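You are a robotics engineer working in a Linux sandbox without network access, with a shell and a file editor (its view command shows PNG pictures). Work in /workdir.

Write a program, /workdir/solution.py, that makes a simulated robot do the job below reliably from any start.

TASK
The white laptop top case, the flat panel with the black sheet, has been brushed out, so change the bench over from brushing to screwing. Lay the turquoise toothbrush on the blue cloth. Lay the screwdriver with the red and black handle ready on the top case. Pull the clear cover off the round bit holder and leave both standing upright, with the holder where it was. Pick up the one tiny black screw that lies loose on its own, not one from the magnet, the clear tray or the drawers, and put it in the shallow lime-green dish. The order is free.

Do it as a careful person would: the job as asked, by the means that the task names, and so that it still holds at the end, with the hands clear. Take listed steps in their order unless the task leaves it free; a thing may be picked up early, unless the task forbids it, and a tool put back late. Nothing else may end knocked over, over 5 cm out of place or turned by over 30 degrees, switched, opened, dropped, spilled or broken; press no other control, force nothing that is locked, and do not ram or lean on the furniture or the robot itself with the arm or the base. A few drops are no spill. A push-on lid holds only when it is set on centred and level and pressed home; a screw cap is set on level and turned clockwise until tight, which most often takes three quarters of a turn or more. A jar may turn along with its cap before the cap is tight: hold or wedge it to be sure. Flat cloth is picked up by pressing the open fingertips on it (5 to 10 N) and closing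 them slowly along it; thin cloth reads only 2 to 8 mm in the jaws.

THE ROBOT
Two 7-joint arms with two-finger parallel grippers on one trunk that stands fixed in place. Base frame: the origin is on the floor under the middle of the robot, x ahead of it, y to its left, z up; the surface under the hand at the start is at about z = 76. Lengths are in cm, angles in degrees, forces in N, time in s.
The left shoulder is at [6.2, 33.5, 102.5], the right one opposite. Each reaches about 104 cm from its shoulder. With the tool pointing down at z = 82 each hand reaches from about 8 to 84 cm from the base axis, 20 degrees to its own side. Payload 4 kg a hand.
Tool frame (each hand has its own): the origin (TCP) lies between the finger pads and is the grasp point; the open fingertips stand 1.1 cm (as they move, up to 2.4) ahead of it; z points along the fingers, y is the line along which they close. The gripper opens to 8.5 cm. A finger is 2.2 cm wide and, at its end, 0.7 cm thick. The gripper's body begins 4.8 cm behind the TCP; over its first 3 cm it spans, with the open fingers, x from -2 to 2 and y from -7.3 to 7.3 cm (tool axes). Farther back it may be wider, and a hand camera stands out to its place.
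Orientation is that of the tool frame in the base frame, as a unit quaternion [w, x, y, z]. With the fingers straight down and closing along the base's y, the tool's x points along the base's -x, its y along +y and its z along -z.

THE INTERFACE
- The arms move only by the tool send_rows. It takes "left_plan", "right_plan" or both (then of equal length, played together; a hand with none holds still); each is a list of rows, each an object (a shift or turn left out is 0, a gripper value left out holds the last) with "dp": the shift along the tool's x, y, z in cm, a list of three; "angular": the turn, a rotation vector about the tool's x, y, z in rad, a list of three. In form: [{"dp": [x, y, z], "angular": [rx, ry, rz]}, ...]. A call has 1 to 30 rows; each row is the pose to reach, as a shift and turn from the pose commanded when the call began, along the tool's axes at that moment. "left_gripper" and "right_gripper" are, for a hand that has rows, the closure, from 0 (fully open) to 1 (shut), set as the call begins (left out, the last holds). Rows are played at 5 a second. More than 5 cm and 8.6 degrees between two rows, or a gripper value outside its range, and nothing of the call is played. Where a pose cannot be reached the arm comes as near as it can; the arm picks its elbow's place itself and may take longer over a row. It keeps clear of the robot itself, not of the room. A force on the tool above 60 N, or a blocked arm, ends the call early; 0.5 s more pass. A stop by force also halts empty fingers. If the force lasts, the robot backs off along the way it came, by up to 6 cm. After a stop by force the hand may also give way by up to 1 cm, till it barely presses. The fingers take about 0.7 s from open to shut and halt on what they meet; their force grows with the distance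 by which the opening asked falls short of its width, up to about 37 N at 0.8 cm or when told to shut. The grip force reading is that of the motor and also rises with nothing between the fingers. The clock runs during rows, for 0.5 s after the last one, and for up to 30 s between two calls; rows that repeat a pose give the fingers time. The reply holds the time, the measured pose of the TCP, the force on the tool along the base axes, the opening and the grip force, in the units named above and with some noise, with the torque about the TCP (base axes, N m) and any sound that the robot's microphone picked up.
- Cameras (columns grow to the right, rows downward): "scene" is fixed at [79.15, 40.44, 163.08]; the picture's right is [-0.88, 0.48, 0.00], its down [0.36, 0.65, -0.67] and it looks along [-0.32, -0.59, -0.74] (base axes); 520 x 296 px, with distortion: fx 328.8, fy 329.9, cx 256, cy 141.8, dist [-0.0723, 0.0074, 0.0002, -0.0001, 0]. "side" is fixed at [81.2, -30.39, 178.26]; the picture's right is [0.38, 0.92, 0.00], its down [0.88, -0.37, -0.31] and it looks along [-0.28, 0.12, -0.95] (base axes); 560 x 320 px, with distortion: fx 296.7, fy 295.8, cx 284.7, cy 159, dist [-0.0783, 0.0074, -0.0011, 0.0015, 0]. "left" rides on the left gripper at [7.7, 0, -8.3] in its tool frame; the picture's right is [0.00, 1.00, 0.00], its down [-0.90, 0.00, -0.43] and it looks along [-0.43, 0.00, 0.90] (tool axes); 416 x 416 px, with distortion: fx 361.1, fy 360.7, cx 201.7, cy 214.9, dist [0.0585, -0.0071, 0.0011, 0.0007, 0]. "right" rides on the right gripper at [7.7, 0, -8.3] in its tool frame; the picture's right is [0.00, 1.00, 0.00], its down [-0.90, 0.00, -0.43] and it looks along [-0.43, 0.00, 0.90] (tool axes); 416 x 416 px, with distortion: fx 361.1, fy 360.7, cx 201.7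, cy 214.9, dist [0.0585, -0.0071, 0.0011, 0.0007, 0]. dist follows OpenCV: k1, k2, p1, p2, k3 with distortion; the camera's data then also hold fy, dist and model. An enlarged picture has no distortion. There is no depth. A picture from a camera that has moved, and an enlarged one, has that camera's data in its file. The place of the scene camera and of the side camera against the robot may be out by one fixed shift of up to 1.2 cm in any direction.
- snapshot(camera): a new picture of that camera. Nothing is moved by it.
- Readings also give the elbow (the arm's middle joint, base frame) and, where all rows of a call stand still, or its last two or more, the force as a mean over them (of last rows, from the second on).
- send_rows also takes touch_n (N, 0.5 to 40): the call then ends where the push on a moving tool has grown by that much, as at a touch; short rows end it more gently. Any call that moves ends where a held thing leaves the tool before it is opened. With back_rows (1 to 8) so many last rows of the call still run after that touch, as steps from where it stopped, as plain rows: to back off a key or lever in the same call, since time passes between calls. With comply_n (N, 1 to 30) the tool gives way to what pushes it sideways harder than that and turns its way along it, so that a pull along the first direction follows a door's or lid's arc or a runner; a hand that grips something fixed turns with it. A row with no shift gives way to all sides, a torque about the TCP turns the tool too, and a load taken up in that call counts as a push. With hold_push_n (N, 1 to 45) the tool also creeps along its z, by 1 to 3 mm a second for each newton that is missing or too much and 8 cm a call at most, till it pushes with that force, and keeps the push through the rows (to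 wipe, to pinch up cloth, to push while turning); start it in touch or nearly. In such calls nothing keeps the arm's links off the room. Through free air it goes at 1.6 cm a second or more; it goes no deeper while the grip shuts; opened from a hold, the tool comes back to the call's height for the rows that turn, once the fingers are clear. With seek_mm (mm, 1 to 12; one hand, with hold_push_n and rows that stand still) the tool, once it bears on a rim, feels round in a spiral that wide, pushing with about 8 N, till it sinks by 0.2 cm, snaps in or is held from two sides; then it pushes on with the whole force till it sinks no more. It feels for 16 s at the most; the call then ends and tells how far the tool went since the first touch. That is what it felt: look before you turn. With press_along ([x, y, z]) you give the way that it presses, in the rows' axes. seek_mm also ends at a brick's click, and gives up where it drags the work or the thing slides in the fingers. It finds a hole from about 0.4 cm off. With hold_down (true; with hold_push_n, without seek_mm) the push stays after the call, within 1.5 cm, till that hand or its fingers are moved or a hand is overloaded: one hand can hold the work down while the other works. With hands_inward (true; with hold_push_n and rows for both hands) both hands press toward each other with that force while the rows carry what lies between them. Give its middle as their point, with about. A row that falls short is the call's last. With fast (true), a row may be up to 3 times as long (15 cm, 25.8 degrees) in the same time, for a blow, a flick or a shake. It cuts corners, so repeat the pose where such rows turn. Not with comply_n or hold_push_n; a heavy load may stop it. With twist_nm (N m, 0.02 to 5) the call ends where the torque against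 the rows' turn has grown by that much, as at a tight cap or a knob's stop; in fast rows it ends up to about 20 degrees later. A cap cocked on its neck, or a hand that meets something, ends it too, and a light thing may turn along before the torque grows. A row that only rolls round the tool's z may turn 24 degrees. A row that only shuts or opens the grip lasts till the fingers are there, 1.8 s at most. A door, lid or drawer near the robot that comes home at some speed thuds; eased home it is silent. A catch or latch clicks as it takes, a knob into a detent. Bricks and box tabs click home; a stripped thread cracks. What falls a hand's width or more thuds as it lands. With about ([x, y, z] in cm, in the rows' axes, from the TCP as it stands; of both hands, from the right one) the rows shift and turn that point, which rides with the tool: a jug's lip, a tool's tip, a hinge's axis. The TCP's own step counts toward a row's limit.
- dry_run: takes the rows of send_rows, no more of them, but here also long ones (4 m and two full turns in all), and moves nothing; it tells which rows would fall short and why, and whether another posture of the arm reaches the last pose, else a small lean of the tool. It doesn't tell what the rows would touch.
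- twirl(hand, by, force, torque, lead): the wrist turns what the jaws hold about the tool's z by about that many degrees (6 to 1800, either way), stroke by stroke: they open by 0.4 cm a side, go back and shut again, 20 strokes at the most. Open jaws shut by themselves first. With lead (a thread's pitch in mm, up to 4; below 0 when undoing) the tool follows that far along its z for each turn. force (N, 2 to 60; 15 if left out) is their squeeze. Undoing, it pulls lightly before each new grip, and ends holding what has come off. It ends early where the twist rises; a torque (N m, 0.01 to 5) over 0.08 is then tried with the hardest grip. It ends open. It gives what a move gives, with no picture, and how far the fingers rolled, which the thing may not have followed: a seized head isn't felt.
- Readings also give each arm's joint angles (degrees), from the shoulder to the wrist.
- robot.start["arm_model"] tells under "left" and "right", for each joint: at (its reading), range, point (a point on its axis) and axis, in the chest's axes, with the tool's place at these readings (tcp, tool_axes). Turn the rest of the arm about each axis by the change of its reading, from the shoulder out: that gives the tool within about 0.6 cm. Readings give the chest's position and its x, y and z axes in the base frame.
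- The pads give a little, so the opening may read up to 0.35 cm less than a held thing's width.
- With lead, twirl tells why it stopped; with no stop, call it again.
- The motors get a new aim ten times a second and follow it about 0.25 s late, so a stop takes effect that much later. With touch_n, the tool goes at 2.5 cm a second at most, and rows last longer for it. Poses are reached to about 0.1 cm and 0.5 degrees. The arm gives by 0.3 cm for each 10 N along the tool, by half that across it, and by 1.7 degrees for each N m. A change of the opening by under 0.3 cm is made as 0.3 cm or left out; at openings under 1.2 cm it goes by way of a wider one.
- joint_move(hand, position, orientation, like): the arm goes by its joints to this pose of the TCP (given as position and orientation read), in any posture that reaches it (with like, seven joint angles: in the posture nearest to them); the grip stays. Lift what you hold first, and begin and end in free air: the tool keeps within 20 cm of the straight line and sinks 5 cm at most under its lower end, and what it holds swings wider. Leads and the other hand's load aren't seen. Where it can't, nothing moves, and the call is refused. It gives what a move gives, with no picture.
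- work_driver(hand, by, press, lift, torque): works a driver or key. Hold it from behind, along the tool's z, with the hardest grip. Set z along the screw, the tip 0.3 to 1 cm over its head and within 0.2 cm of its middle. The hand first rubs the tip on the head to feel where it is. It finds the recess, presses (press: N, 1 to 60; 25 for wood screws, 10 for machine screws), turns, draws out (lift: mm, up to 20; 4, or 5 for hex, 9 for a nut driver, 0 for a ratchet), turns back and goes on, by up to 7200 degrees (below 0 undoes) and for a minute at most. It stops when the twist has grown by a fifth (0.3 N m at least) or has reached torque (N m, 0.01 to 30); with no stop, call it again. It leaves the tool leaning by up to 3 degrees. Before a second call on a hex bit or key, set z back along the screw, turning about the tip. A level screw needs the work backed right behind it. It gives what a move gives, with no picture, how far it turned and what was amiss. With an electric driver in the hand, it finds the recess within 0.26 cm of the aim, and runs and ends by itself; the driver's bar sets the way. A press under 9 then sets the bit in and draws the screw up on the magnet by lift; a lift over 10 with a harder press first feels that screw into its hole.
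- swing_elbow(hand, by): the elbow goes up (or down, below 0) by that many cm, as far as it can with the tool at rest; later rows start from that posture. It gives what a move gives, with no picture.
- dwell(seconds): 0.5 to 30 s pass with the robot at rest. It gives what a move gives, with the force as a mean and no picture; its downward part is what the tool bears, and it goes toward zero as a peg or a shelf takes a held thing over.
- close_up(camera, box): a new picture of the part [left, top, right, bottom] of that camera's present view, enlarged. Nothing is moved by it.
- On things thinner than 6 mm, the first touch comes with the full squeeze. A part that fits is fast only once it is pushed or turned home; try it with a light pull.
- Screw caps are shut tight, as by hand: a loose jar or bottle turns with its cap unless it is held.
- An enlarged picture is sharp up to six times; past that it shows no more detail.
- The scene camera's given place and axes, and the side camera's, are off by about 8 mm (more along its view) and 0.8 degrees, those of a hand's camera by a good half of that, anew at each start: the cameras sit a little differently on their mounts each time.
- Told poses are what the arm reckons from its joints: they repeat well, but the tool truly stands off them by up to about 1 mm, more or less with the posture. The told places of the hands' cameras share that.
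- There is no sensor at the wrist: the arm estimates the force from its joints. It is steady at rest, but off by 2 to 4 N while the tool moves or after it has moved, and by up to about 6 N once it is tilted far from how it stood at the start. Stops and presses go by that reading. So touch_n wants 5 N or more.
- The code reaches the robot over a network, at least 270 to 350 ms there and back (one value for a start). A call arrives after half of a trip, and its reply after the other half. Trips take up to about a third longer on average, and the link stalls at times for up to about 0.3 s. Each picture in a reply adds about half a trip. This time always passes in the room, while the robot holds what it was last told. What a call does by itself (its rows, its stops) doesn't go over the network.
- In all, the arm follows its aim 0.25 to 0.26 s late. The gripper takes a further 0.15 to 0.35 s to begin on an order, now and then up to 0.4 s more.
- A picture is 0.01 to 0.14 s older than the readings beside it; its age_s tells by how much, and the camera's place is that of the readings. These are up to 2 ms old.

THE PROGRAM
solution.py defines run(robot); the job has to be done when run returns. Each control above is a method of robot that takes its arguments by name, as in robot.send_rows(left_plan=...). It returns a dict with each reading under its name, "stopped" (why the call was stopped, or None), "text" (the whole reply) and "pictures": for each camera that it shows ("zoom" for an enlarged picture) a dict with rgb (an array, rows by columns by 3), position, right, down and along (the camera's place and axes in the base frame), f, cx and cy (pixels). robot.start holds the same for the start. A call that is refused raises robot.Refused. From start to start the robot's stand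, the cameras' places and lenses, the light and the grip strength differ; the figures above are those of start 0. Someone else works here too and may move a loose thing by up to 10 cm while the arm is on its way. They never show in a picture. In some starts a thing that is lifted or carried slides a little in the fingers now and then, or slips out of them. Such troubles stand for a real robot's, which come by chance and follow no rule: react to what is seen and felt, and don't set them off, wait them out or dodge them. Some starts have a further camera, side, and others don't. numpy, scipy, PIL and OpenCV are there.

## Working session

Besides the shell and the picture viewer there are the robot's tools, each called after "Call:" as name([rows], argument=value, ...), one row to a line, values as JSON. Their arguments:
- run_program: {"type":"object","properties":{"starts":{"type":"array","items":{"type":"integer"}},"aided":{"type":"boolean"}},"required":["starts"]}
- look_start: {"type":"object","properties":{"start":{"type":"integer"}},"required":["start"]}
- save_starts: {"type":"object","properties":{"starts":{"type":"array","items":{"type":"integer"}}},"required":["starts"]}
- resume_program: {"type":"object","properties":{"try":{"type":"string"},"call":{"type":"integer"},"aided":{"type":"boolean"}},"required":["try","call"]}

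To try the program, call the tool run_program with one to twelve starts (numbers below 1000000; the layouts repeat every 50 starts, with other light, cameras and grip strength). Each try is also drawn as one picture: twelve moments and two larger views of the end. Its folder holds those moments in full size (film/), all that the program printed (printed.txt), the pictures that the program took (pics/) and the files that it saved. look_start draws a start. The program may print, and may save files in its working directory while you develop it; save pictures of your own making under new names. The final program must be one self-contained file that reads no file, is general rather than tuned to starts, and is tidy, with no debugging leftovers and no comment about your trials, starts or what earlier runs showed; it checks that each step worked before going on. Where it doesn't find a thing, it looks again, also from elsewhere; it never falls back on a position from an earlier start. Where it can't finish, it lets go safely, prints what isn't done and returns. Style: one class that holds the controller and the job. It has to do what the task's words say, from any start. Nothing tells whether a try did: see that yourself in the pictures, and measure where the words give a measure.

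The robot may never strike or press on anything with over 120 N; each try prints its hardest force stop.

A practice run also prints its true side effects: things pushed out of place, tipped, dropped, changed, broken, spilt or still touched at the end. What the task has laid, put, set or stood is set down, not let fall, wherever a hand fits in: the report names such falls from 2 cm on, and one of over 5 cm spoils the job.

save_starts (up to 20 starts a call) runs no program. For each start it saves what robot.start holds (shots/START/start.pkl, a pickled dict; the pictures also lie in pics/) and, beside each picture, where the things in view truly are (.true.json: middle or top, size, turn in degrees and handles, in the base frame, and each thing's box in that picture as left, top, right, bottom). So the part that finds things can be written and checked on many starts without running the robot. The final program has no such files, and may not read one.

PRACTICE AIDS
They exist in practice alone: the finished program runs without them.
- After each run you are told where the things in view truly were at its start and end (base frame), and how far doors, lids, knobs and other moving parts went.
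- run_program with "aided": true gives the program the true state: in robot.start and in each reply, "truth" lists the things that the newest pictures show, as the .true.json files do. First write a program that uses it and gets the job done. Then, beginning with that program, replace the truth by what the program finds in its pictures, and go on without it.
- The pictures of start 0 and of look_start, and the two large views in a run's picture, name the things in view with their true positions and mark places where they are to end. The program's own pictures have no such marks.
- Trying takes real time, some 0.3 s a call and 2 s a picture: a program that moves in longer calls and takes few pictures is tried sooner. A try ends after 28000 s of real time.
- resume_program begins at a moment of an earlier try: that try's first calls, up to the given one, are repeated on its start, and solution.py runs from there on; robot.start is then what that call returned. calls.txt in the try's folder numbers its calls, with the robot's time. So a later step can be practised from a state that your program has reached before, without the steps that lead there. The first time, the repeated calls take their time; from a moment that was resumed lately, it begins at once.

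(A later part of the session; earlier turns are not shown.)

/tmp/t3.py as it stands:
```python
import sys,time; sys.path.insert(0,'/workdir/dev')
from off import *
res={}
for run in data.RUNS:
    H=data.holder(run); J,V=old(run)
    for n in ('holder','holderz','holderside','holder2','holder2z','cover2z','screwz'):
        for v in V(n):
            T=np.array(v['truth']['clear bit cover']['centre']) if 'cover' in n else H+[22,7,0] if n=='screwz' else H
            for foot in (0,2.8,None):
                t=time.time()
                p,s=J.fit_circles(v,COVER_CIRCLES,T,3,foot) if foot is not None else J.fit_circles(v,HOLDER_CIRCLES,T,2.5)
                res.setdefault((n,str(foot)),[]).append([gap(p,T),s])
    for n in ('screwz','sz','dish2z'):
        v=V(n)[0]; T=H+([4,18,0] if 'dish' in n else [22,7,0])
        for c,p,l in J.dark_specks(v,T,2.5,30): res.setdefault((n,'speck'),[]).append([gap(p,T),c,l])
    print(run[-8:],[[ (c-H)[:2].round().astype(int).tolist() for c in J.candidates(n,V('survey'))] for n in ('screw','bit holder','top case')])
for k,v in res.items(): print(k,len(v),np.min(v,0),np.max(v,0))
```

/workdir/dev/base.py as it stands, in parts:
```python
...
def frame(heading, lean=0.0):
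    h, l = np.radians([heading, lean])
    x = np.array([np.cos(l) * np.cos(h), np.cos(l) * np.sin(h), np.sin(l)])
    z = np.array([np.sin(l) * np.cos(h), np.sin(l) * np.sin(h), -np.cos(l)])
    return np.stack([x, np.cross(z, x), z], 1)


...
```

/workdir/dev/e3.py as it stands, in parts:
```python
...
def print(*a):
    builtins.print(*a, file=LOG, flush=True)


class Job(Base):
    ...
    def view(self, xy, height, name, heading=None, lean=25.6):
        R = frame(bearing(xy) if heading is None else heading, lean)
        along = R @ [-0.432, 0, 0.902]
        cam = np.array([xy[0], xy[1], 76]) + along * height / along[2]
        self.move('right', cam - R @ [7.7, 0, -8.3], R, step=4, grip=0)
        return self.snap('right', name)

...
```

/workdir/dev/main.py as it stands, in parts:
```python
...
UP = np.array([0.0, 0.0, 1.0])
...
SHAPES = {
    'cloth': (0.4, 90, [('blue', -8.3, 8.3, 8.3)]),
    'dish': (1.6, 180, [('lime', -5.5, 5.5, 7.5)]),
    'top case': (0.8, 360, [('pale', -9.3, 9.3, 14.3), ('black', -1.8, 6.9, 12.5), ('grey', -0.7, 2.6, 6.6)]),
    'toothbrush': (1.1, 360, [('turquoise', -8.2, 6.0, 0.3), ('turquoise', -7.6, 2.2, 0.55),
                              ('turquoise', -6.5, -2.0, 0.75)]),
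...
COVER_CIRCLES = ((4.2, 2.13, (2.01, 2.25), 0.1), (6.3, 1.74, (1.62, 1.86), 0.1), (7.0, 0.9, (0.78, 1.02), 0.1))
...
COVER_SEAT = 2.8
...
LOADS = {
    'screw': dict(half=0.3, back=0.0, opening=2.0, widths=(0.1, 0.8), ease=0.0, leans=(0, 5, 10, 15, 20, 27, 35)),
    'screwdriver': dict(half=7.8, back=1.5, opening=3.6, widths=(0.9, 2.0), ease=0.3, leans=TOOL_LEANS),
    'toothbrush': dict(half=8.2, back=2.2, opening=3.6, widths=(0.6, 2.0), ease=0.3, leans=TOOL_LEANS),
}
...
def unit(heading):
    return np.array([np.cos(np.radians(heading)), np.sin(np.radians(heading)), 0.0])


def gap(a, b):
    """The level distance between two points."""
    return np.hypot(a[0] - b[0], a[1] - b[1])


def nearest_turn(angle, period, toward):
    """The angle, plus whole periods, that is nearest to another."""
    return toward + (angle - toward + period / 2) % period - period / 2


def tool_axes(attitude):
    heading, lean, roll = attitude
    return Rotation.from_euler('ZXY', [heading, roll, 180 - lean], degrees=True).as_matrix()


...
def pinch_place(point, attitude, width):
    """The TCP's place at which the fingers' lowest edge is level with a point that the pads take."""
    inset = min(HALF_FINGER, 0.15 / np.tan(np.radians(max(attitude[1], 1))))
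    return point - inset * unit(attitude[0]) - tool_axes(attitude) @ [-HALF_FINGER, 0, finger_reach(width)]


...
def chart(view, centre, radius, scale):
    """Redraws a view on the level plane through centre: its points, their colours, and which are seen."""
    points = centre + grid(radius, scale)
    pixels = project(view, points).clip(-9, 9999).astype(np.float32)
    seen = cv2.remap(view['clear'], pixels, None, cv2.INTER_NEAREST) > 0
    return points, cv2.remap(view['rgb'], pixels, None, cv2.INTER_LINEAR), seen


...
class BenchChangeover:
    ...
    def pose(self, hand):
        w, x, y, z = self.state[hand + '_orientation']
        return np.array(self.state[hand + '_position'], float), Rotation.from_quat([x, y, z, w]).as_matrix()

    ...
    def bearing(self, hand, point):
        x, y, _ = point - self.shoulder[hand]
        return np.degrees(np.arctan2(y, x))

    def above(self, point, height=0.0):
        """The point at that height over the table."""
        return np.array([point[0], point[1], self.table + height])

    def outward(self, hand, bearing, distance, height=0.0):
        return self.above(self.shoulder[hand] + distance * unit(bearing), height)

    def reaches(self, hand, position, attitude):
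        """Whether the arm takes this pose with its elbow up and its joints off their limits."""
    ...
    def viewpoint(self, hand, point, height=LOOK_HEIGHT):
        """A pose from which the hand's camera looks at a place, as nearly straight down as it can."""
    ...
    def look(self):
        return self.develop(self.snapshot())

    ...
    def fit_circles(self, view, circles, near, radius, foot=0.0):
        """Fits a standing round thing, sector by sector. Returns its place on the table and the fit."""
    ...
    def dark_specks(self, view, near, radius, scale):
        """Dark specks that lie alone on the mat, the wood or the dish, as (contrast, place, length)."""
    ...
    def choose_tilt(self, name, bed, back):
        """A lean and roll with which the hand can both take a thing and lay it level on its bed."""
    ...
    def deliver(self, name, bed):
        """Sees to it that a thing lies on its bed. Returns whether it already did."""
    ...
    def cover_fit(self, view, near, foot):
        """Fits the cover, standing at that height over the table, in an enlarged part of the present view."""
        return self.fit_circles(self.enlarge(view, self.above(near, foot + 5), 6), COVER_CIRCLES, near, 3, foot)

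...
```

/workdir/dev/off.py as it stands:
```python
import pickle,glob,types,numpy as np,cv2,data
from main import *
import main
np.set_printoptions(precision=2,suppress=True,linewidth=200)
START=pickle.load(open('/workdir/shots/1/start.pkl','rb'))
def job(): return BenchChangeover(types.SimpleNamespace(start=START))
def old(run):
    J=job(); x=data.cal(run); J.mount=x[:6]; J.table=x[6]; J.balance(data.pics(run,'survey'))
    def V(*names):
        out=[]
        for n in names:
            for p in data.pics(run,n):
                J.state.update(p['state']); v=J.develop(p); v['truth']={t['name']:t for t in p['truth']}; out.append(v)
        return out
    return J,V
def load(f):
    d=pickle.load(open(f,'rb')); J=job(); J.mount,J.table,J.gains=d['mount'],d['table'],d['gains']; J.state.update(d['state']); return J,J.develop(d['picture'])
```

```bash
cd /workdir/dev && cat > ed.py <<'EOF'
class E:
    def __init__(s,f='/workdir/dev/main.py'): s.f=f; s.s=open(f).read()
    def rep(s,a,b):
        assert s.s.count(a)==1,(s.s.count(a),a)
        s.s=s.s.replace(a,b); s.w()
    def cut(s,a,b,new=''):
        i=s.s.index(a); j=s.s.index(b,i); s.s=s.s[:i]+new+s.s[j:]; s.w()
    def w(s): open(s.f,'w').write(s.s)
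EOF
python3 - <<'EOF'
from ed import E
e=E()
e.rep('''            points, rgb, _ = chart(view, self.above(near, foot + height), radius + margin, scale)
            light = np.log(rgb[..., 1] + rgb[..., 2] + 0.1)''','''            points, rgb, seen = chart(view, self.above(near, foot + height), radius + margin, scale)
            light = np.where(seen, np.log(rgb[..., 1] + rgb[..., 2] + 0.1), np.float32('nan'))''')
e.rep('''                score = score + np.clip((line - np.max(sides, axis=0)) / contrast, 0, 1) / 12 / len(circles)''','''                score += np.nan_to_num((line - np.max(sides, axis=0)) / contrast).clip(0, 1) / 12 / len(circles)''')
e.rep("HOLDER_CIRCLES = ((4.7, 1.6, (2.6,), 0.3),)","HOLDER_CIRCLES = ((4.7, 1.6, (2.6, 2.9), 0.4),)")
e.rep('''                if contrast > 0.3 and 0.33 < length < 0.68:''','''                slant = gap(place, view['eye']) / (view['eye'][2] - place[2])
                if contrast > 0.3 and 0.33 < length < 0.63 + 0.6 * slant:''')
e.rep('''                rated += [(contrast - 2 * max(length - 0.55, 0), place)
                          for contrast, place, length in self.dark_specks(view, view['eye'], 32, 12) if length < 0.8]''','''                rated += [(contrast - 2 * max(length - 0.55, 0), place)
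                          for contrast, place, length in self.dark_specks(view, view['eye'], 32, 12)
                          if not self.within('top case', place)]''')
e.cut('    def lies_on(self','    def taking_pose','''    def within(self, bed, point):
        """Whether a point is inside the outline of a bed, as that was last seen."""
        if bed not in self.places:
            return False
        (centre, turn), (_, _, half_length, half_width) = self.places[bed], SHAPES[bed][2][0]
        return abs((point - centre) @ unit(turn)) < half_length and abs((point - centre) @ unit(turn + 90)) < half_width

    def lies_on(self, name, bed):
        middle, heading = self.places[name]
        return all(self.within(bed, middle + end * LOADS[name]['half'] * unit(heading or 0)) for end in (-1, 1))

''')
e.rep("""            'put the screw in the dish': lambda: self.deliver('screw', 'dish'),
""","")
e.rep("""            'stand the cover""","""            'put the screw in the dish': lambda: self.deliver('screw', 'dish'),
            'stand the cover""")
EOF
sed -i 's/for run in data.RUNS:/for run in data.RUNS[:8]:/; s/J,V=old(run)/J,V=old(run); J.places["top case"]=(H+[37.3,27.9,0],-3)/' /tmp/t3.py
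sed -i '$i\    print(sorted([(round(float(c),2),(p-H)[:2].round().tolist(),round(l,2)) for v in V("survey") for c,p,l in J.dark_specks(v,v["eye"],32,12) if not J.within("top case",p)])[::-1][:7])' /tmp/t3.py; python3 /tmp/t3.py
```

```text
_start11 [[[22, 7], [22, 7], [36, 8]], [[-1, 0], [22, 6], [23, 45]], [[37, 28]]]
[(0.51, [31.0, 7.0], 0.68), (0.5, [31.0, 7.0], 0.68), (0.34, [22.0, 7.0], 0.43), (0.32, [27.0, -2.0], 0.66), (0.32, [22.0, 7.0], 0.45), (0.31, [29.0, 55.0], 1.03), (0.29, [32.0, 62.0], 1.06)]
_start13 [[[22, 7], [22, 7], [36, 8]], [[-1, 0], [27, 69], [23, 46]], [[37, 28]]]
[(0.58, [22.0, 7.0], 0.45), (0.57, [22.0, 7.0], 0.45), (0.54, [31.0, 6.0], 0.78), (0.51, [31.0, 7.0], 0.79), (0.44, [18.0, -28.0], 0.95), (0.41, [36.0, 8.0], 0.54), (0.41, [27.0, -2.0], 0.82)]
_start16 [[[22, 7], [22, 7], [31, 7]], [[-1, 0], [21, 6], [22, 46]], [[37, 28]]]
[(0.56, [31.0, 7.0], 0.67), (0.52, [31.0, 7.0], 0.68), (0.41, [22.0, 7.0], 0.46), (0.34, [30.0, -3.0], 0.71), (0.33, [22.0, 7.0], 0.47), (0.32, [33.0, -3.0], 0.87), (0.3, [41.0, 8.0], 0.86)]
_start18 [[[22, 7], [22, 7], [32, 53]], [[28, 69], [23, 45], [22, 4]], [[37, 28], [36, 28]]]
[(0.56, [31.0, 7.0], 0.72), (0.53, [31.0, 7.0], 0.77), (0.44, [22.0, 7.0], 0.45), (0.39, [22.0, 7.0], 0.43), (0.37, [32.0, 53.0], 0.53), (0.32, [40.0, 8.0], 0.85), (0.32, [27.0, -2.0], 0.56)]
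9_start2 [[[22, 7], [22, 7], [31, 7]], [[0, 0], [22, 6], [23, 46]], [[37, 28]]]
[(0.5, [31.0, 7.0], 0.71), (0.48, [31.0, 7.0], 0.67), (0.32, [41.0, 8.0], 0.79), (0.32, [22.0, 7.0], 0.46), (0.29, [22.0, 7.0], 0.42), (0.23, [34.0, 7.0], 1.12), (0.22, [35.0, -8.0], 1.67)]
_start20 [[[31, 60], [31, 7], [22, 7]], [[-1, 0], [39, 52], [21, 6]], [[37, 28]]]
[(0.53, [31.0, 7.0], 0.64), (0.5, [31.0, 60.0], 0.45), (0.5, [31.0, 7.0], 0.68), (0.34, [22.0, 7.0], 0.42), (0.33, [22.0, 7.0], 0.45), (0.31, [41.0, 8.0], 0.82), (0.25, [20.0, 16.0], 1.13)]
_start23 [[[22, 7], [22, 7], [36, 8]], [[-1, 1], [27, 69], [39, 52]], [[37, 28]]]
[(0.54, [31.0, 7.0], 0.73), (0.52, [31.0, 7.0], 0.73), (0.48, [22.0, 7.0], 0.45), (0.47, [22.0, 7.0], 0.43), (0.31, [36.0, 8.0], 0.51), (0.3, [31.0, 60.0], 0.54), (0.28, [41.0, 8.0], 0.87)]
9_start9 [[[35, 8], [31, 7], [22, 7]], [[28, 69], [24, 44], [23, 46]], [[37, 28]]]
[(0.55, [31.0, 7.0], 0.65), (0.54, [31.0, 7.0], 0.72), (0.34, [35.0, 8.0], 0.43), (0.32, [27.0, -2.0], 0.79), (0.3, [22.0, 7.0], 0.43), (0.26, [34.0, 7.0], 1.16), (0.26, [31.0, -2.0], 0.95)]
('holder', '0') 8 [0.06 0.23] [0.35 0.35]
('holder', '2.8') 8 [0.06 0.49] [0.23 0.98]
('holder', 'None') 8 [0. 1.] [0.25 1.  ]
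('holderz', '0') 8 [0.06 0.3 ] [0.35 0.38]
('holderz', '2.8') 8 [0.06 0.87] [0.25 0.98]
('holderz', 'None') 8 [0.06 1.  ] [0.25 1.  ]
('holderside', '0') 8 [0.58 0.16] [1.85 0.24]
('holderside', '2.8') 8 [0.   0.28] [0.5  0.64]
('holderside', 'None') 8 [0.06 0.79] [0.52 0.85]
('holder2', '0') 8 [3.34 0.1 ] [3.73 0.17]
('holder2', '2.8') 8 [2.8  0.11] [3.3 0.2]
('holder2', 'None') 8 [0.06 1.  ] [0.25 1.  ]
('holder2z', '0') 8 [2.76 0.14] [3.61 0.18]
('holder2z', '2.8') 8 [2.8  0.14] [3.48 0.2 ]
('holder2z', 'None') 8 [0.06 1.  ] [0.25 1.  ]
('cover2z', '0') 8 [0.06 0.98] [0.18 1.  ]
('cover2z', '2.8') 8 [0.06 0.26] [0.2  0.34]
('cover2z', 'None') 8 [0.25 0.52] [0.57 0.79]
('screwz', '0') 16 [0.23 0.23] [3.77 0.36]
('screwz', '2.8') 16 [0.63 0.14] [3.61 0.35]
('screwz', 'None') 16 [0.8  0.12] [2.16 0.59]
('screwz', 'speck') 8 [0.02 0.61 0.49] [0.29 0.67 0.54]
('sz', 'speck') 8 [0.04 0.58 0.58] [0.23 0.63 0.77]
('dish2z', 'speck') 8 [0.05 0.7  0.49] [0.27 0.74 0.51]
```

```bash
cd /workdir/dev && python3 - <<'EOF'
from ed import E
e=E()
e.rep('''        return [place for _, place in sorted(rated, key=lambda entry: -entry[0])[:3]]''','''        places = [place for _, place in sorted(rated, key=lambda entry: -entry[0])]
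        return [place for k, place in enumerate(places) if all(gap(place, other) > 1 for other in places[:k])][:4]''')
e.rep("place, fit = self.fit_circles(self.look(), COVER_CIRCLES, holder, 2, COVER_SEAT)","place, fit = self.cover_fit(self.look(), holder, COVER_SEAT)")
e.rep("return (place, None) if fit > 0.6 else None","return (place, None) if fit > 0.7 else None")
e.rep("            if fit < 0.4:","            if fit < 0.6:")
e.rep("spot, 0)[1] < 0.4:","spot, 0)[1] < 0.6:")
EOF
cat main.py wrap.py > ../solution.py
```

```text
(no output)
```

Call:
run_program(starts=[2,5,8,20])

```text
start 2: the program crashed; ended at 20 s after 2 calls; force stops 0; side effects: none; picture: runs/010_start2/film.png
truly, at the start (base frame, cm): old toothbrush middle [76.0, -19.3, 77.3], turned 37.0 degrees; microfibre cloth middle [57.3, 13.8, 76.3], its own corners [[48.4, 22.0, 76.3], [49.1, 5.4, 76.3], [65.7, 5.8, 76.3], [65.1, 22.4, 76.3]], 100% lying open; red precision screwdriver middle [67.1, -2.0, 76.8], turned -90.0 degrees; laptop top case middle [88.3, -12.1, 76.8], turned -93.0 degrees; bit holder middle [51.0, -40.0, 78.3], turned -90.0 degrees; green parts dish middle [55.0, -22.0, 76.9], turned -90.0 degrees; clear bit cover middle [51.0, -40.0, 82.9], turned -90.0 degrees
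truly, at the end (base frame, cm): old toothbrush middle [76.0, -19.3, 77.3], turned 37.0 degrees; microfibre cloth middle [57.3, 13.8, 76.3], its own corners [[48.4, 22.0, 76.3], [49.1, 5.4, 76.3], [65.7, 5.8, 76.3], [65.1, 22.4, 76.3]], 100% lying open; red precision screwdriver middle [67.1, -2.0, 76.8], turned -90.0 degrees; laptop top case middle [88.3, -12.1, 76.8], turned -93.0 degrees; bit holder middle [51.0, -40.0, 78.3], turned -90.0 degrees; green parts dish middle [55.0, -22.0, 76.9], turned -90.0 degrees; clear bit cover middle [51.0, -40.0, 82.9], turned -90.0 degrees; laptop fan middle [69.9, -44.8, 77.2], turned to -0.0 degrees (shut 0.0, open 360.0); hard drive middle [75.4, -48.2, 77.8], turned -78.0 degrees; opened laptop middle [71.7, -54.3, 76.9], turned -100.0 degrees; laptop lid middle [83.9, -56.5, 86.6], turned to 108.5 degrees (shut 0.0, open 130.0)
truly, parts that move: laptop fan turns from 0 (shut) to 360 (open) degrees: -0 at the start, -0 to -0 on the way, -0 at the end; laptop lid turns from 0 (shut) to 130 (open) degrees: 108.5 at the start, 108.5 to 108.5 on the way, 108.5 at the end
Traceback (most recent call last):
  File "solution.py", line 796, in run
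    BenchChangeover(Tap(robot)).run()
    ~~~~~~~~~~~~~~~~~~~~~~~~~~~~~~~^^
  File "solution.py", line 723, in run
    self.survey()
    ~~~~~~~~~~~^^
  File "solution.py", line 774, in g
    r = f(self, *a, **k)
  File "solution.py", line 396, in survey
    over = [self.viewpoint('right', self.outward('right', *place), 50) for place in SURVEY]
            ~~~~~~~~~~~~~~^^^^^^^^^^^^^^^^^^^^^^^^^^^^^^^^^^^^^^^^^^^^
  File "solution.py", line 313, in viewpoint
    raise RuntimeError('there is no pose to look from')
RuntimeError: there is no pose to look from

start 5: the program crashed; ended at 10 s after 2 calls; force stops 0; side effects: none; picture: runs/010_start5/film.png
truly, at the start (base frame, cm): old toothbrush middle [76.0, -24.3, 77.3], turned 37.0 degrees; microfibre cloth middle [57.3, 8.8, 76.3], its own corners [[48.4, 17.0, 76.3], [49.1, 0.4, 76.3], [65.7, 0.8, 76.3], [65.1, 17.4, 76.3]], 100% lying open; red precision screwdriver middle [67.1, -7.0, 76.8], turned -90.0 degrees; laptop top case middle [88.3, -17.1, 76.8], turned -93.0 degrees; bit holder middle [51.0, -45.0, 78.3], turned -90.0 degrees; green parts dish middle [55.0, -27.0, 76.9], turned -90.0 degrees; clear bit cover middle [51.0, -45.0, 82.9], turned -90.0 degrees
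truly, at the end (base frame, cm): old toothbrush middle [76.0, -24.3, 77.3], turned 37.0 degrees; microfibre cloth middle [57.3, 8.8, 76.3], its own corners [[48.4, 17.0, 76.3], [49.1, 0.4, 76.3], [65.7, 0.8, 76.3], [65.1, 17.4, 76.3]], 100% lying open; red precision screwdriver middle [67.1, -7.0, 76.8], turned -90.0 degrees; laptop top case middle [88.3, -17.1, 76.8], turned -93.0 degrees; bit holder middle [51.0, -45.0, 78.3], turned -90.0 degrees; green parts dish middle [55.0, -27.0, 76.9], turned -90.0 degrees; clear bit cover middle [51.0, -45.0, 82.9], turned -90.0 degrees; driver bit middle [52.4, -45.0, 80.9], turned -90.0 degrees; driver bit middle [49.6, -45.0, 80.9], turned -90.0 degrees; driver bit middle [51.0, -46.4, 80.9], turned -90.0 degrees; laptop fan middle [69.9, -49.8, 77.2], turned to -0.0 degrees (shut 0.0, open 360.0); hard drive middle [75.4, -53.2, 77.8], turned -78.0 degrees; opened laptop middle [71.7, -59.3, 76.9], turned -100.0 degrees; keyboard ribbon middle [81.8, -18.5, 77.2], its own corners [[76.8, -17.2, 76.5], [76.8, -19.6, 76.9], [86.8, -19.9, 77.0], [87.0, -17.5, 77.0]], 100% lying open
truly, parts that move: laptop fan turns from 0 (shut) to 360 (open) degrees: -0 at the start, -0 to -0 on the way, -0 at the end
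Traceback (most recent call last):
  File "solution.py", line 796, in run
    BenchChangeover(Tap(robot)).run()
    ~~~~~~~~~~~~~~~~~~~~~~~~~~~~~~~^^
  File "solution.py", line 723, in run
    self.survey()
    ~~~~~~~~~~~^^
  File "solution.py", line 774, in g
    r = f(self, *a, **k)
  File "solution.py", line 396, in survey
    over = [self.viewpoint('right', self.outward('right', *place), 50) for place in SURVEY]
            ~~~~~~~~~~~~~~^^^^^^^^^^^^^^^^^^^^^^^^^^^^^^^^^^^^^^^^^^^^
  File "solution.py", line 313, in viewpoint
    raise RuntimeError('there is no pose to look from')
RuntimeError: there is no pose to look from

start 8: the program crashed; ended at 8 s after 2 calls; force stops 0; side effects: none; picture: runs/010_start8/film.png
truly, at the start (base frame, cm): old toothbrush middle [76.0, -19.3, 77.3], turned 37.0 degrees; microfibre cloth middle [57.3, 13.8, 76.3], its own corners [[48.4, 22.0, 76.3], [49.1, 5.4, 76.3], [65.7, 5.8, 76.3], [65.1, 22.4, 76.3]], 100% lying open; red precision screwdriver middle [67.1, -2.0, 76.8], turned -90.0 degrees; laptop top case middle [88.3, -12.1, 76.8], turned -93.0 degrees; bit holder middle [51.0, -40.0, 78.3], turned -90.0 degrees; green parts dish middle [55.0, -22.0, 76.9], turned -90.0 degrees; clear bit cover middle [51.0, -40.0, 82.9], turned -90.0 degrees; touchpad bracket middle [74.8, 0.2, 76.2], turned -94.0 degrees; screw tray middle [81.3, 21.0, 77.6], turned -109.0 degrees; vibration motor middle [83.6, 16.4, 76.7], turned -177.0 degrees; keyboard ribbon middle [81.8, -13.5, 77.2], its own corners [[76.8, -12.2, 76.5], [76.8, -14.6, 76.9], [86.8, -14.9, 77.0], [87.0, -12.5, 77.0]], 100% lying open; antistatic wrap middle [97.2, 13.1, 99.3], its own corners [[92.0, 22.0, 100.5], [88.3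, 8.7, 96.1], [102.2, 6.9, 93.3], [105.8, 19.3, 99.5]], 70% lying open
truly, at the end (base frame, cm): old toothbrush middle [76.0, -19.3, 77.3], turned 37.0 degrees; microfibre cloth middle [57.3, 13.8, 76.3], its own corners [[48.4, 22.0, 76.3], [49.1, 5.4, 76.3], [65.7, 5.8, 76.3], [65.1, 22.4, 76.3]], 100% lying open; red precision screwdriver middle [67.1, -2.0, 76.8], turned -90.0 degrees; laptop top case middle [88.3, -12.1, 76.8], turned -93.0 degrees; bit holder middle [51.0, -40.0, 78.3], turned -90.0 degrees; green parts dish middle [55.0, -22.0, 76.9], turned -90.0 degrees; clear bit cover middle [51.0, -40.0, 82.9], turned -90.0 degrees; laptop fan middle [69.9, -44.8, 77.2], turned to -0.0 degrees (shut 0.0, open 360.0); hard drive middle [75.4, -48.2, 77.8], turned -78.0 degrees; opened laptop middle [71.7, -54.3, 76.9], turned -100.0 degrees; laptop lid middle [83.9, -56.5, 86.6], turned to 108.5 degrees (shut 0.0, open 130.0)
truly, parts that move: laptop fan turns from 0 (shut) to 360 (open) degrees: -0 at the start, -0 to -0 on the way, -0 at the end; laptop lid turns from 0 (shut) to 130 (open) degrees: 108.5 at the start, 108.5 to 108.5 on the way, 108.5 at the end
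Traceback (most recent call last):
  File "solution.py", line 796, in run
    BenchChangeover(Tap(robot)).run()
    ~~~~~~~~~~~~~~~~~~~~~~~~~~~~~~~^^
  File "solution.py", line 723, in run
    self.survey()
    ~~~~~~~~~~~^^
  File "solution.py", line 774, in g
    r = f(self, *a, **k)
  File "solution.py", line 396, in survey
    over = [self.viewpoint('right', self.outward('right', *place), 50) for place in SURVEY]
            ~~~~~~~~~~~~~~^^^^^^^^^^^^^^^^^^^^^^^^^^^^^^^^^^^^^^^^^^^^
  File "solution.py", line 313, in viewpoint
    raise RuntimeError('there is no pose to look from')
RuntimeError: there is no pose to look from

start 20: the program crashed; ended at 14 s after 2 calls; force stops 0; side effects: none; picture: runs/010_start20/film.png
truly, at the start (base frame, cm): old toothbrush middle [76.0, -19.3, 77.3], turned 37.0 degrees; microfibre cloth middle [57.3, 13.8, 76.3], its own corners [[48.4, 22.0, 76.3], [49.1, 5.4, 76.3], [65.7, 5.8, 76.3], [65.1, 22.4, 76.3]], 100% lying open; red precision screwdriver middle [67.1, -2.0, 76.8], turned -90.0 degrees; laptop top case middle [88.3, -12.1, 76.8], turned -93.0 degrees; bit holder middle [51.0, -40.0, 78.3], turned -90.0 degrees; green parts dish middle [55.0, -22.0, 76.9], turned -90.0 degrees; clear bit cover middle [51.0, -40.0, 82.9], turned -90.0 degrees; touchpad bracket middle [74.8, 0.2, 76.2], turned -94.0 degrees; laptop fan middle [69.9, -44.8, 77.2], turned to -0.0 degrees (shut 0.0, open 360.0); screw tray middle [81.3, 21.0, 77.6], turned -109.0 degrees; antistatic wrap middle [97.2, 13.1, 99.3], its own corners [[92.0, 22.0, 100.5], [88.3, 8.7, 96.1], [102.2, 6.9, 93.3], [105.8, 19.3, 99.5]], 70% lying open; vibration motor middle [83.6, 16.4, 76.7], turned -177.0 degrees
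truly, at the end (base frame, cm): old toothbrush middle [76.0, -19.3, 77.3], turned 37.0 degrees; microfibre cloth middle [57.3, 13.8, 76.3], its own corners [[48.4, 22.0, 76.3], [49.1, 5.4, 76.3], [65.7, 5.8, 76.3], [65.1, 22.4, 76.3]], 100% lying open; red precision screwdriver middle [67.1, -2.0, 76.8], turned -90.0 degrees; laptop top case middle [88.3, -12.1, 76.8], turned -93.0 degrees; bit holder middle [51.0, -40.0, 78.3], turned -90.0 degrees; green parts dish middle [55.0, -22.0, 76.9], turned -90.0 degrees; clear bit cover middle [51.0, -40.0, 82.9], turned -90.0 degrees; laptop fan middle [69.9, -44.8, 77.2], turned to -0.0 degrees (shut 0.0, open 360.0); hard drive middle [75.4, -48.2, 77.8], turned -78.0 degrees; opened laptop middle [71.7, -54.3, 76.9], turned -100.0 degrees; laptop lid middle [83.9, -56.5, 86.6], turned to 108.5 degrees (shut 0.0, open 130.0)
truly, parts that move: laptop fan turns from 0 (shut) to 360 (open) degrees: -0 at the start, -0 to -0 on the way, -0 at the end; laptop lid turns from 0 (shut) to 130 (open) degrees: 108.5 at the start, 108.5 to 108.5 on the way, 108.5 at the end
Traceback (most recent call last):
  File "solution.py", line 796, in run
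    BenchChangeover(Tap(robot)).run()
    ~~~~~~~~~~~~~~~~~~~~~~~~~~~~~~~^^
  File "solution.py", line 723, in run
    self.survey()
    ~~~~~~~~~~~^^
  File "solution.py", line 774, in g
    r = f(self, *a, **k)
  File "solution.py", line 396, in survey
    over = [self.viewpoint('right', self.outward('right', *place), 50) for place in SURVEY]
            ~~~~~~~~~~~~~~^^^^^^^^^^^^^^^^^^^^^^^^^^^^^^^^^^^^^^^^^^^^
  File "solution.py", line 313, in viewpoint
    raise RuntimeError('there is no pose to look from')
RuntimeError: there is no pose to look from
```

```bash
cd /workdir/dev && cat > /tmp/t4.py <<'EOF'
import sys; sys.path.insert(0,'/workdir/dev')
from off import *
J=job()
for h in (38,40,42,46,50):
    o=[]
    for r in range(30,100,3):
        try: p,a=J.viewpoint('right',J.outward('right',10,r),h); o.append('%d:%d/%.0f'%(r,a[1],p[2]-76))
        except RuntimeError: o.append('%d:-'%r)
    print(h,*o)
for H in ((46,-40),(51,-50),(51,-40),(46,-45),(56,-45),(51,-45)):
    H=np.array([*H,76.])
    for n,o in {'toothbrush':(25,20.7,37),'cloth':(6.3,53.8,1.5),'screwdriver':(16.1,38,0),'top case':(37.3,27.9,-3),'dish':(4,18,0),'screw':(22,7,None)}.items(): J.places[n]=(H+[o[0],o[1],0],o[2])
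    print(H,[J.choose_tilt(n,b,LOADS[n]['back']) for n,b in (('screwdriver','top case'),('toothbrush','cloth'),('screw','dish'))],end=' ')
    b=J.bearing('left',H)
    for t in (125,140,110):
        a=(b+t,63,0); c=pinch_place(H,a,4.5); print([int(J.reaches('right',c-d*unit(a[0])+z*UP,a)) for d,z in ((0,0),(7,4),(7,16))],end='')
    print(J.reaches('left',H+7*UP,(b,65,0)))
EOF
python3 /tmp/t4.py
```

```text
38 30:- 33:- 36:- 39:- 42:- 45:- 48:- 51:- 54:5/30 57:5/30 60:5/30 63:10/31 66:10/31 69:15/32 72:15/32 75:15/32 78:20/33 81:20/33 84:20/33 87:25/34 90:25/34 93:25/34 96:25/34 99:25/34
40 30:- 33:- 36:- 39:- 42:- 45:- 48:- 51:- 54:- 57:5/32 60:5/32 63:10/33 66:10/33 69:10/33 72:15/34 75:15/34 78:15/34 81:20/35 84:20/35 87:20/35 90:25/36 93:25/36 96:25/36 99:25/36
42 30:- 33:- 36:- 39:- 42:- 45:- 48:- 51:- 54:- 57:5/34 60:5/34 63:5/34 66:10/35 69:10/35 72:15/36 75:15/36 78:15/36 81:20/37 84:20/37 87:20/37 90:20/37 93:20/37 96:20/37 99:20/37
46 30:- 33:- 36:- 39:- 42:- 45:- 48:- 51:- 54:- 57:- 60:5/38 63:5/38 66:5/38 69:10/39 72:10/39 75:10/39 78:15/40 81:15/40 84:15/40 87:20/41 90:20/41 93:20/41 96:20/41 99:20/41
50 30:- 33:- 36:- 39:- 42:- 45:- 48:- 51:- 54:- 57:- 60:- 63:5/42 66:5/42 69:10/43 72:10/43 75:10/43 78:10/43 81:15/44 84:15/44 87:15/44 90:20/45 93:20/45 96:20/45 99:20/45
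[ 46. -40.  76.] [(20, 0), (20, 0), (0, 0)] [1, 1, 1][1, 1, 1][1, 1, 1]True
[ 51. -50.  76.] [(25, 0), (20, 0), (0, 0)] [1, 1, 1][1, 1, 1][1, 1, 1]True
[ 51. -40.  76.] [(30, 0), (20, 0), (0, 0)] [1, 1, 1][1, 1, 1][1, 1, 1]True
[ 46. -45.  76.] [(20, 0), (20, 0), (0, 0)] [1, 1, 1][1, 1, 1][1, 1, 1]True
[ 56. -45.  76.] [(35, 0), (20, 0), (0, 0)] [1, 1, 1][1, 1, 1][1, 1, 1]True
[ 51. -45.  76.] [(25, 0), (20, 0), (0, 0)] [1, 1, 1][1, 1, 1][1, 1, 1]True
```

```bash
cd /workdir/dev && python3 - <<'EOF'
from ed import E
e=E()
e.rep("[heading, roll, 180 - lean], degrees=True).as_matrix()","[heading, roll, -lean], degrees=True).as_matrix() @ FINGERS_DOWN")
e.rep('''Rotation.from_matrix(self.pose(hand)[1]).as_euler('ZXY', degrees=True)
        return heading, nearest_turn(180 - pitch, 360, 0), roll''','''Rotation.from_matrix(self.pose(hand)[1] @ FINGERS_DOWN).as_euler('ZXY', degrees=True)
        return heading, -pitch, roll''')
e.rep("WIDE = 8.5\n","FINGERS_DOWN = np.diag([1.0, -1.0, -1.0])\nWIDE = 8.5\n")
EOF
python3 -c "
from main import *
from base import frame
print(abs(tool_axes((30,40,0))-frame(30,40)).max())"; python3 /tmp/t4.py
```

```text
1.1102230246251565e-16
38 30:5/29 33:5/29 36:5/29 39:10/28 42:15/28 45:15/28 48:20/28 51:25/27 54:25/27 57:25/27 60:25/27 63:25/27 66:25/27 69:25/27 72:25/27 75:25/27 78:25/27 81:25/27 84:30/27 87:30/27 90:35/27 93:35/27 96:35/27 99:35/27
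40 30:5/31 33:5/31 36:5/31 39:10/30 42:15/30 45:15/30 48:20/30 51:20/30 54:25/29 57:25/29 60:25/29 63:25/29 66:25/29 69:25/29 72:25/29 75:25/29 78:25/29 81:30/29 84:30/29 87:35/29 90:35/29 93:35/29 96:35/29 99:35/29
42 30:5/33 33:5/33 36:5/33 39:10/32 42:10/32 45:15/32 48:20/32 51:20/32 54:25/31 57:25/31 60:25/31 63:25/31 66:25/31 69:25/31 72:25/31 75:25/31 78:25/31 81:30/31 84:30/31 87:35/31 90:35/31 93:35/31 96:35/31 99:35/31
46 30:10/36 33:10/36 36:10/36 39:10/36 42:15/36 45:15/36 48:20/36 51:20/36 54:25/35 57:25/35 60:25/35 63:25/35 66:25/35 69:25/35 72:25/35 75:25/35 78:30/35 81:30/35 84:35/35 87:35/35 90:35/35 93:35/35 96:35/35 99:35/35
50 30:10/40 33:10/40 36:10/40 39:10/40 42:15/40 45:15/40 48:20/40 51:20/40 54:25/39 57:25/39 60:25/39 63:25/39 66:25/39 69:25/39 72:25/39 75:30/39 78:30/39 81:30/39 84:35/39 87:35/39 90:40/39 93:40/39 96:40/39 99:40/39
[ 46. -40.  76.] [(25, 0), (20, 0), (0, 0)] [1, 1, 1][1, 1, 1][1, 1, 1]True
[ 51. -50.  76.] [(30, 0), (20, 0), (0, 0)] [1, 1, 1][1, 1, 1][1, 1, 1]True
[ 51. -40.  76.] [(35, 0), (20, 0), (0, 0)] [1, 1, 1][1, 1, 1][1, 1, 1]True
[ 46. -45.  76.] [(20, 0), (20, 0), (0, 0)] [1, 1, 1][1, 1, 1][1, 1, 1]True
[ 56. -45.  76.] [(40, 0), (20, 0), (5, 0)] [1, 1, 1][1, 1, 1][1, 1, 1]True
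[ 51. -45.  76.] [(30, 0), (20, 0), (0, 0)] [1, 1, 1][1, 1, 1][1, 1, 1]True
```

```bash
cd /workdir/dev && cat main.py wrap.py > ../solution.py
```

```text
(no output)
```

Call:
run_program(starts=[2,5])

```text
start 2: the program ran to its end; ended at 360 s after 196 calls; force stops 0; side effects: none; picture: runs/011_start2/film.png
truly, at the start (base frame, cm): old toothbrush middle [76.0, -19.3, 77.3], turned 37.0 degrees; microfibre cloth middle [57.3, 13.8, 76.3], its own corners [[48.4, 22.0, 76.3], [49.1, 5.4, 76.3], [65.7, 5.8, 76.3], [65.1, 22.4, 76.3]], 100% lying open; red precision screwdriver middle [67.1, -2.0, 76.8], turned -90.0 degrees; laptop top case middle [88.3, -12.1, 76.8], turned -93.0 degrees; bit holder middle [51.0, -40.0, 78.3], turned -90.0 degrees; green parts dish middle [55.0, -22.0, 76.9], turned -90.0 degrees; clear bit cover middle [51.0, -40.0, 82.9], turned -90.0 degrees
truly, at the end (base frame, cm): old toothbrush middle [57.2, 13.8, 77.3], turned 45.0 degrees; microfibre cloth middle [57.3, 13.8, 76.3], its own corners [[48.4, 22.0, 76.3], [49.0, 5.4, 76.3], [65.7, 5.8, 76.3], [65.1, 22.4, 76.3]], 100% lying open; red precision screwdriver middle [88.7, -5.0, 77.4], turned -69.0 degrees; laptop top case middle [88.3, -12.1, 76.8], turned -93.0 degrees; bit holder middle [51.0, -39.9, 78.3], turned -89.0 degrees; green parts dish middle [55.0, -21.8, 76.9], turned -90.0 degrees; clear bit cover middle [46.4, -32.6, 80.1], turned -89.0 degrees; laptop fan middle [69.9, -44.8, 77.2], turned to -0.0 degrees (shut 0.0, open 360.0); board screw middle [68.2, -48.0, 76.8], turned -100.0 degrees; board screw middle [69.2, -51.1, 76.8], turned -100.0 degrees; hard drive middle [75.4, -48.2, 77.8], turned -78.0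 degrees; opened laptop middle [71.7, -54.3, 76.9], turned -100.0 degrees
truly, parts that move: laptop fan turns from 0 (shut) to 360 (open) degrees: -0 at the start, -0 to -0 on the way, -0 at the end; laptop lid turns from 0 (shut) to 130 (open) degrees: 108.5 at the start, 108.5 to 108.5 on the way, 108.5 at the end; spray button slides from 0 (shut) to 2 (open) mm: -0 at the start, -0 to -0 on the way, -0 at the end; top tower drawer slides from 0 (shut) to 95 (open) mm: 0 at the start, 0 to 0 on the way, 0 at the end; regulator power button slides from 0 (shut) to 2 (open) mm: -0 at the start, -0 to -0 on the way, -0 at the end; fourth tower drawer slides from 0 (shut) to 95 (open) mm: 0 at the start, 0 to 0 on the way, 0 at the end; second tower drawer slides from 0 (shut) to 95 (open) mm: 56 at the start, 56 to 56 on the way, 56 at the end
The bench is changed over.

start 5: the program ran to its end; ended at 371 s after 202 calls; force stops 0; side effects: none; picture: runs/011_start5/film.png
truly, at the start (base frame, cm): old toothbrush middle [76.0, -24.3, 77.3], turned 37.0 degrees; microfibre cloth middle [57.3, 8.8, 76.3], its own corners [[48.4, 17.0, 76.3], [49.1, 0.4, 76.3], [65.7, 0.8, 76.3], [65.1, 17.4, 76.3]], 100% lying open; red precision screwdriver middle [67.1, -7.0, 76.8], turned -90.0 degrees; laptop top case middle [88.3, -17.1, 76.8], turned -93.0 degrees; bit holder middle [51.0, -45.0, 78.3], turned -90.0 degrees; green parts dish middle [55.0, -27.0, 76.9], turned -90.0 degrees; clear bit cover middle [51.0, -45.0, 82.9], turned -90.0 degrees
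truly, at the end (base frame, cm): old toothbrush middle [57.1, 8.5, 77.3], turned 45.0 degrees; microfibre cloth middle [57.2, 8.7, 76.3], its own corners [[48.4, 17.0, 76.3], [48.9, 0.3, 76.3], [65.6, 0.7, 76.3], [65.0, 17.3, 76.3]], 100% lying open; red precision screwdriver middle [88.5, -10.1, 77.5], turned -69.0 degrees; laptop top case middle [88.3, -17.1, 76.8], turned -93.0 degrees; bit holder middle [50.9, -45.0, 78.3], turned -90.0 degrees; green parts dish middle [55.0, -26.8, 76.9], turned -90.0 degrees; clear bit cover middle [41.4, -39.5, 80.1], turned -91.0 degrees; laptop fan middle [69.9, -49.8, 77.2], turned to -0.0 degrees (shut 0.0, open 360.0); hard drive middle [75.4, -53.2, 77.8], turned -78.0 degrees; opened laptop middle [71.7, -59.3, 76.9], turned -100.0 degrees
truly, parts that move: laptop fan turns from 0 (shut) to 360 (open) degrees: -0 at the start, -0 to -0 on the way, -0 at the end; laptop lid turns from 0 (shut) to 130 (open) degrees: 108.5 at the start, 108.5 to 108.5 on the way, 108.5 at the end; spray button slides from 0 (shut) to 2 (open) mm: -0 at the start, -0 to -0 on the way, -0 at the end; top tower drawer slides from 0 (shut) to 95 (open) mm: 0 at the start, 0 to 0 on the way, 0 at the end; regulator power button slides from 0 (shut) to 2 (open) mm: -0 at the start, -0 to -0 on the way, -0 at the end; fourth tower drawer slides from 0 (shut) to 95 (open) mm: 0 at the start, 0 to 0 on the way, 0 at the end; second tower drawer slides from 0 (shut) to 95 (open) mm: 56 at the start, 56 to 56 on the way, 56 at the end; tape roll turns from 0 (shut) to 360 (open) degrees: -0 at the start, -0 to -0 on the way, -0 at the end
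The bench is changed over.
```

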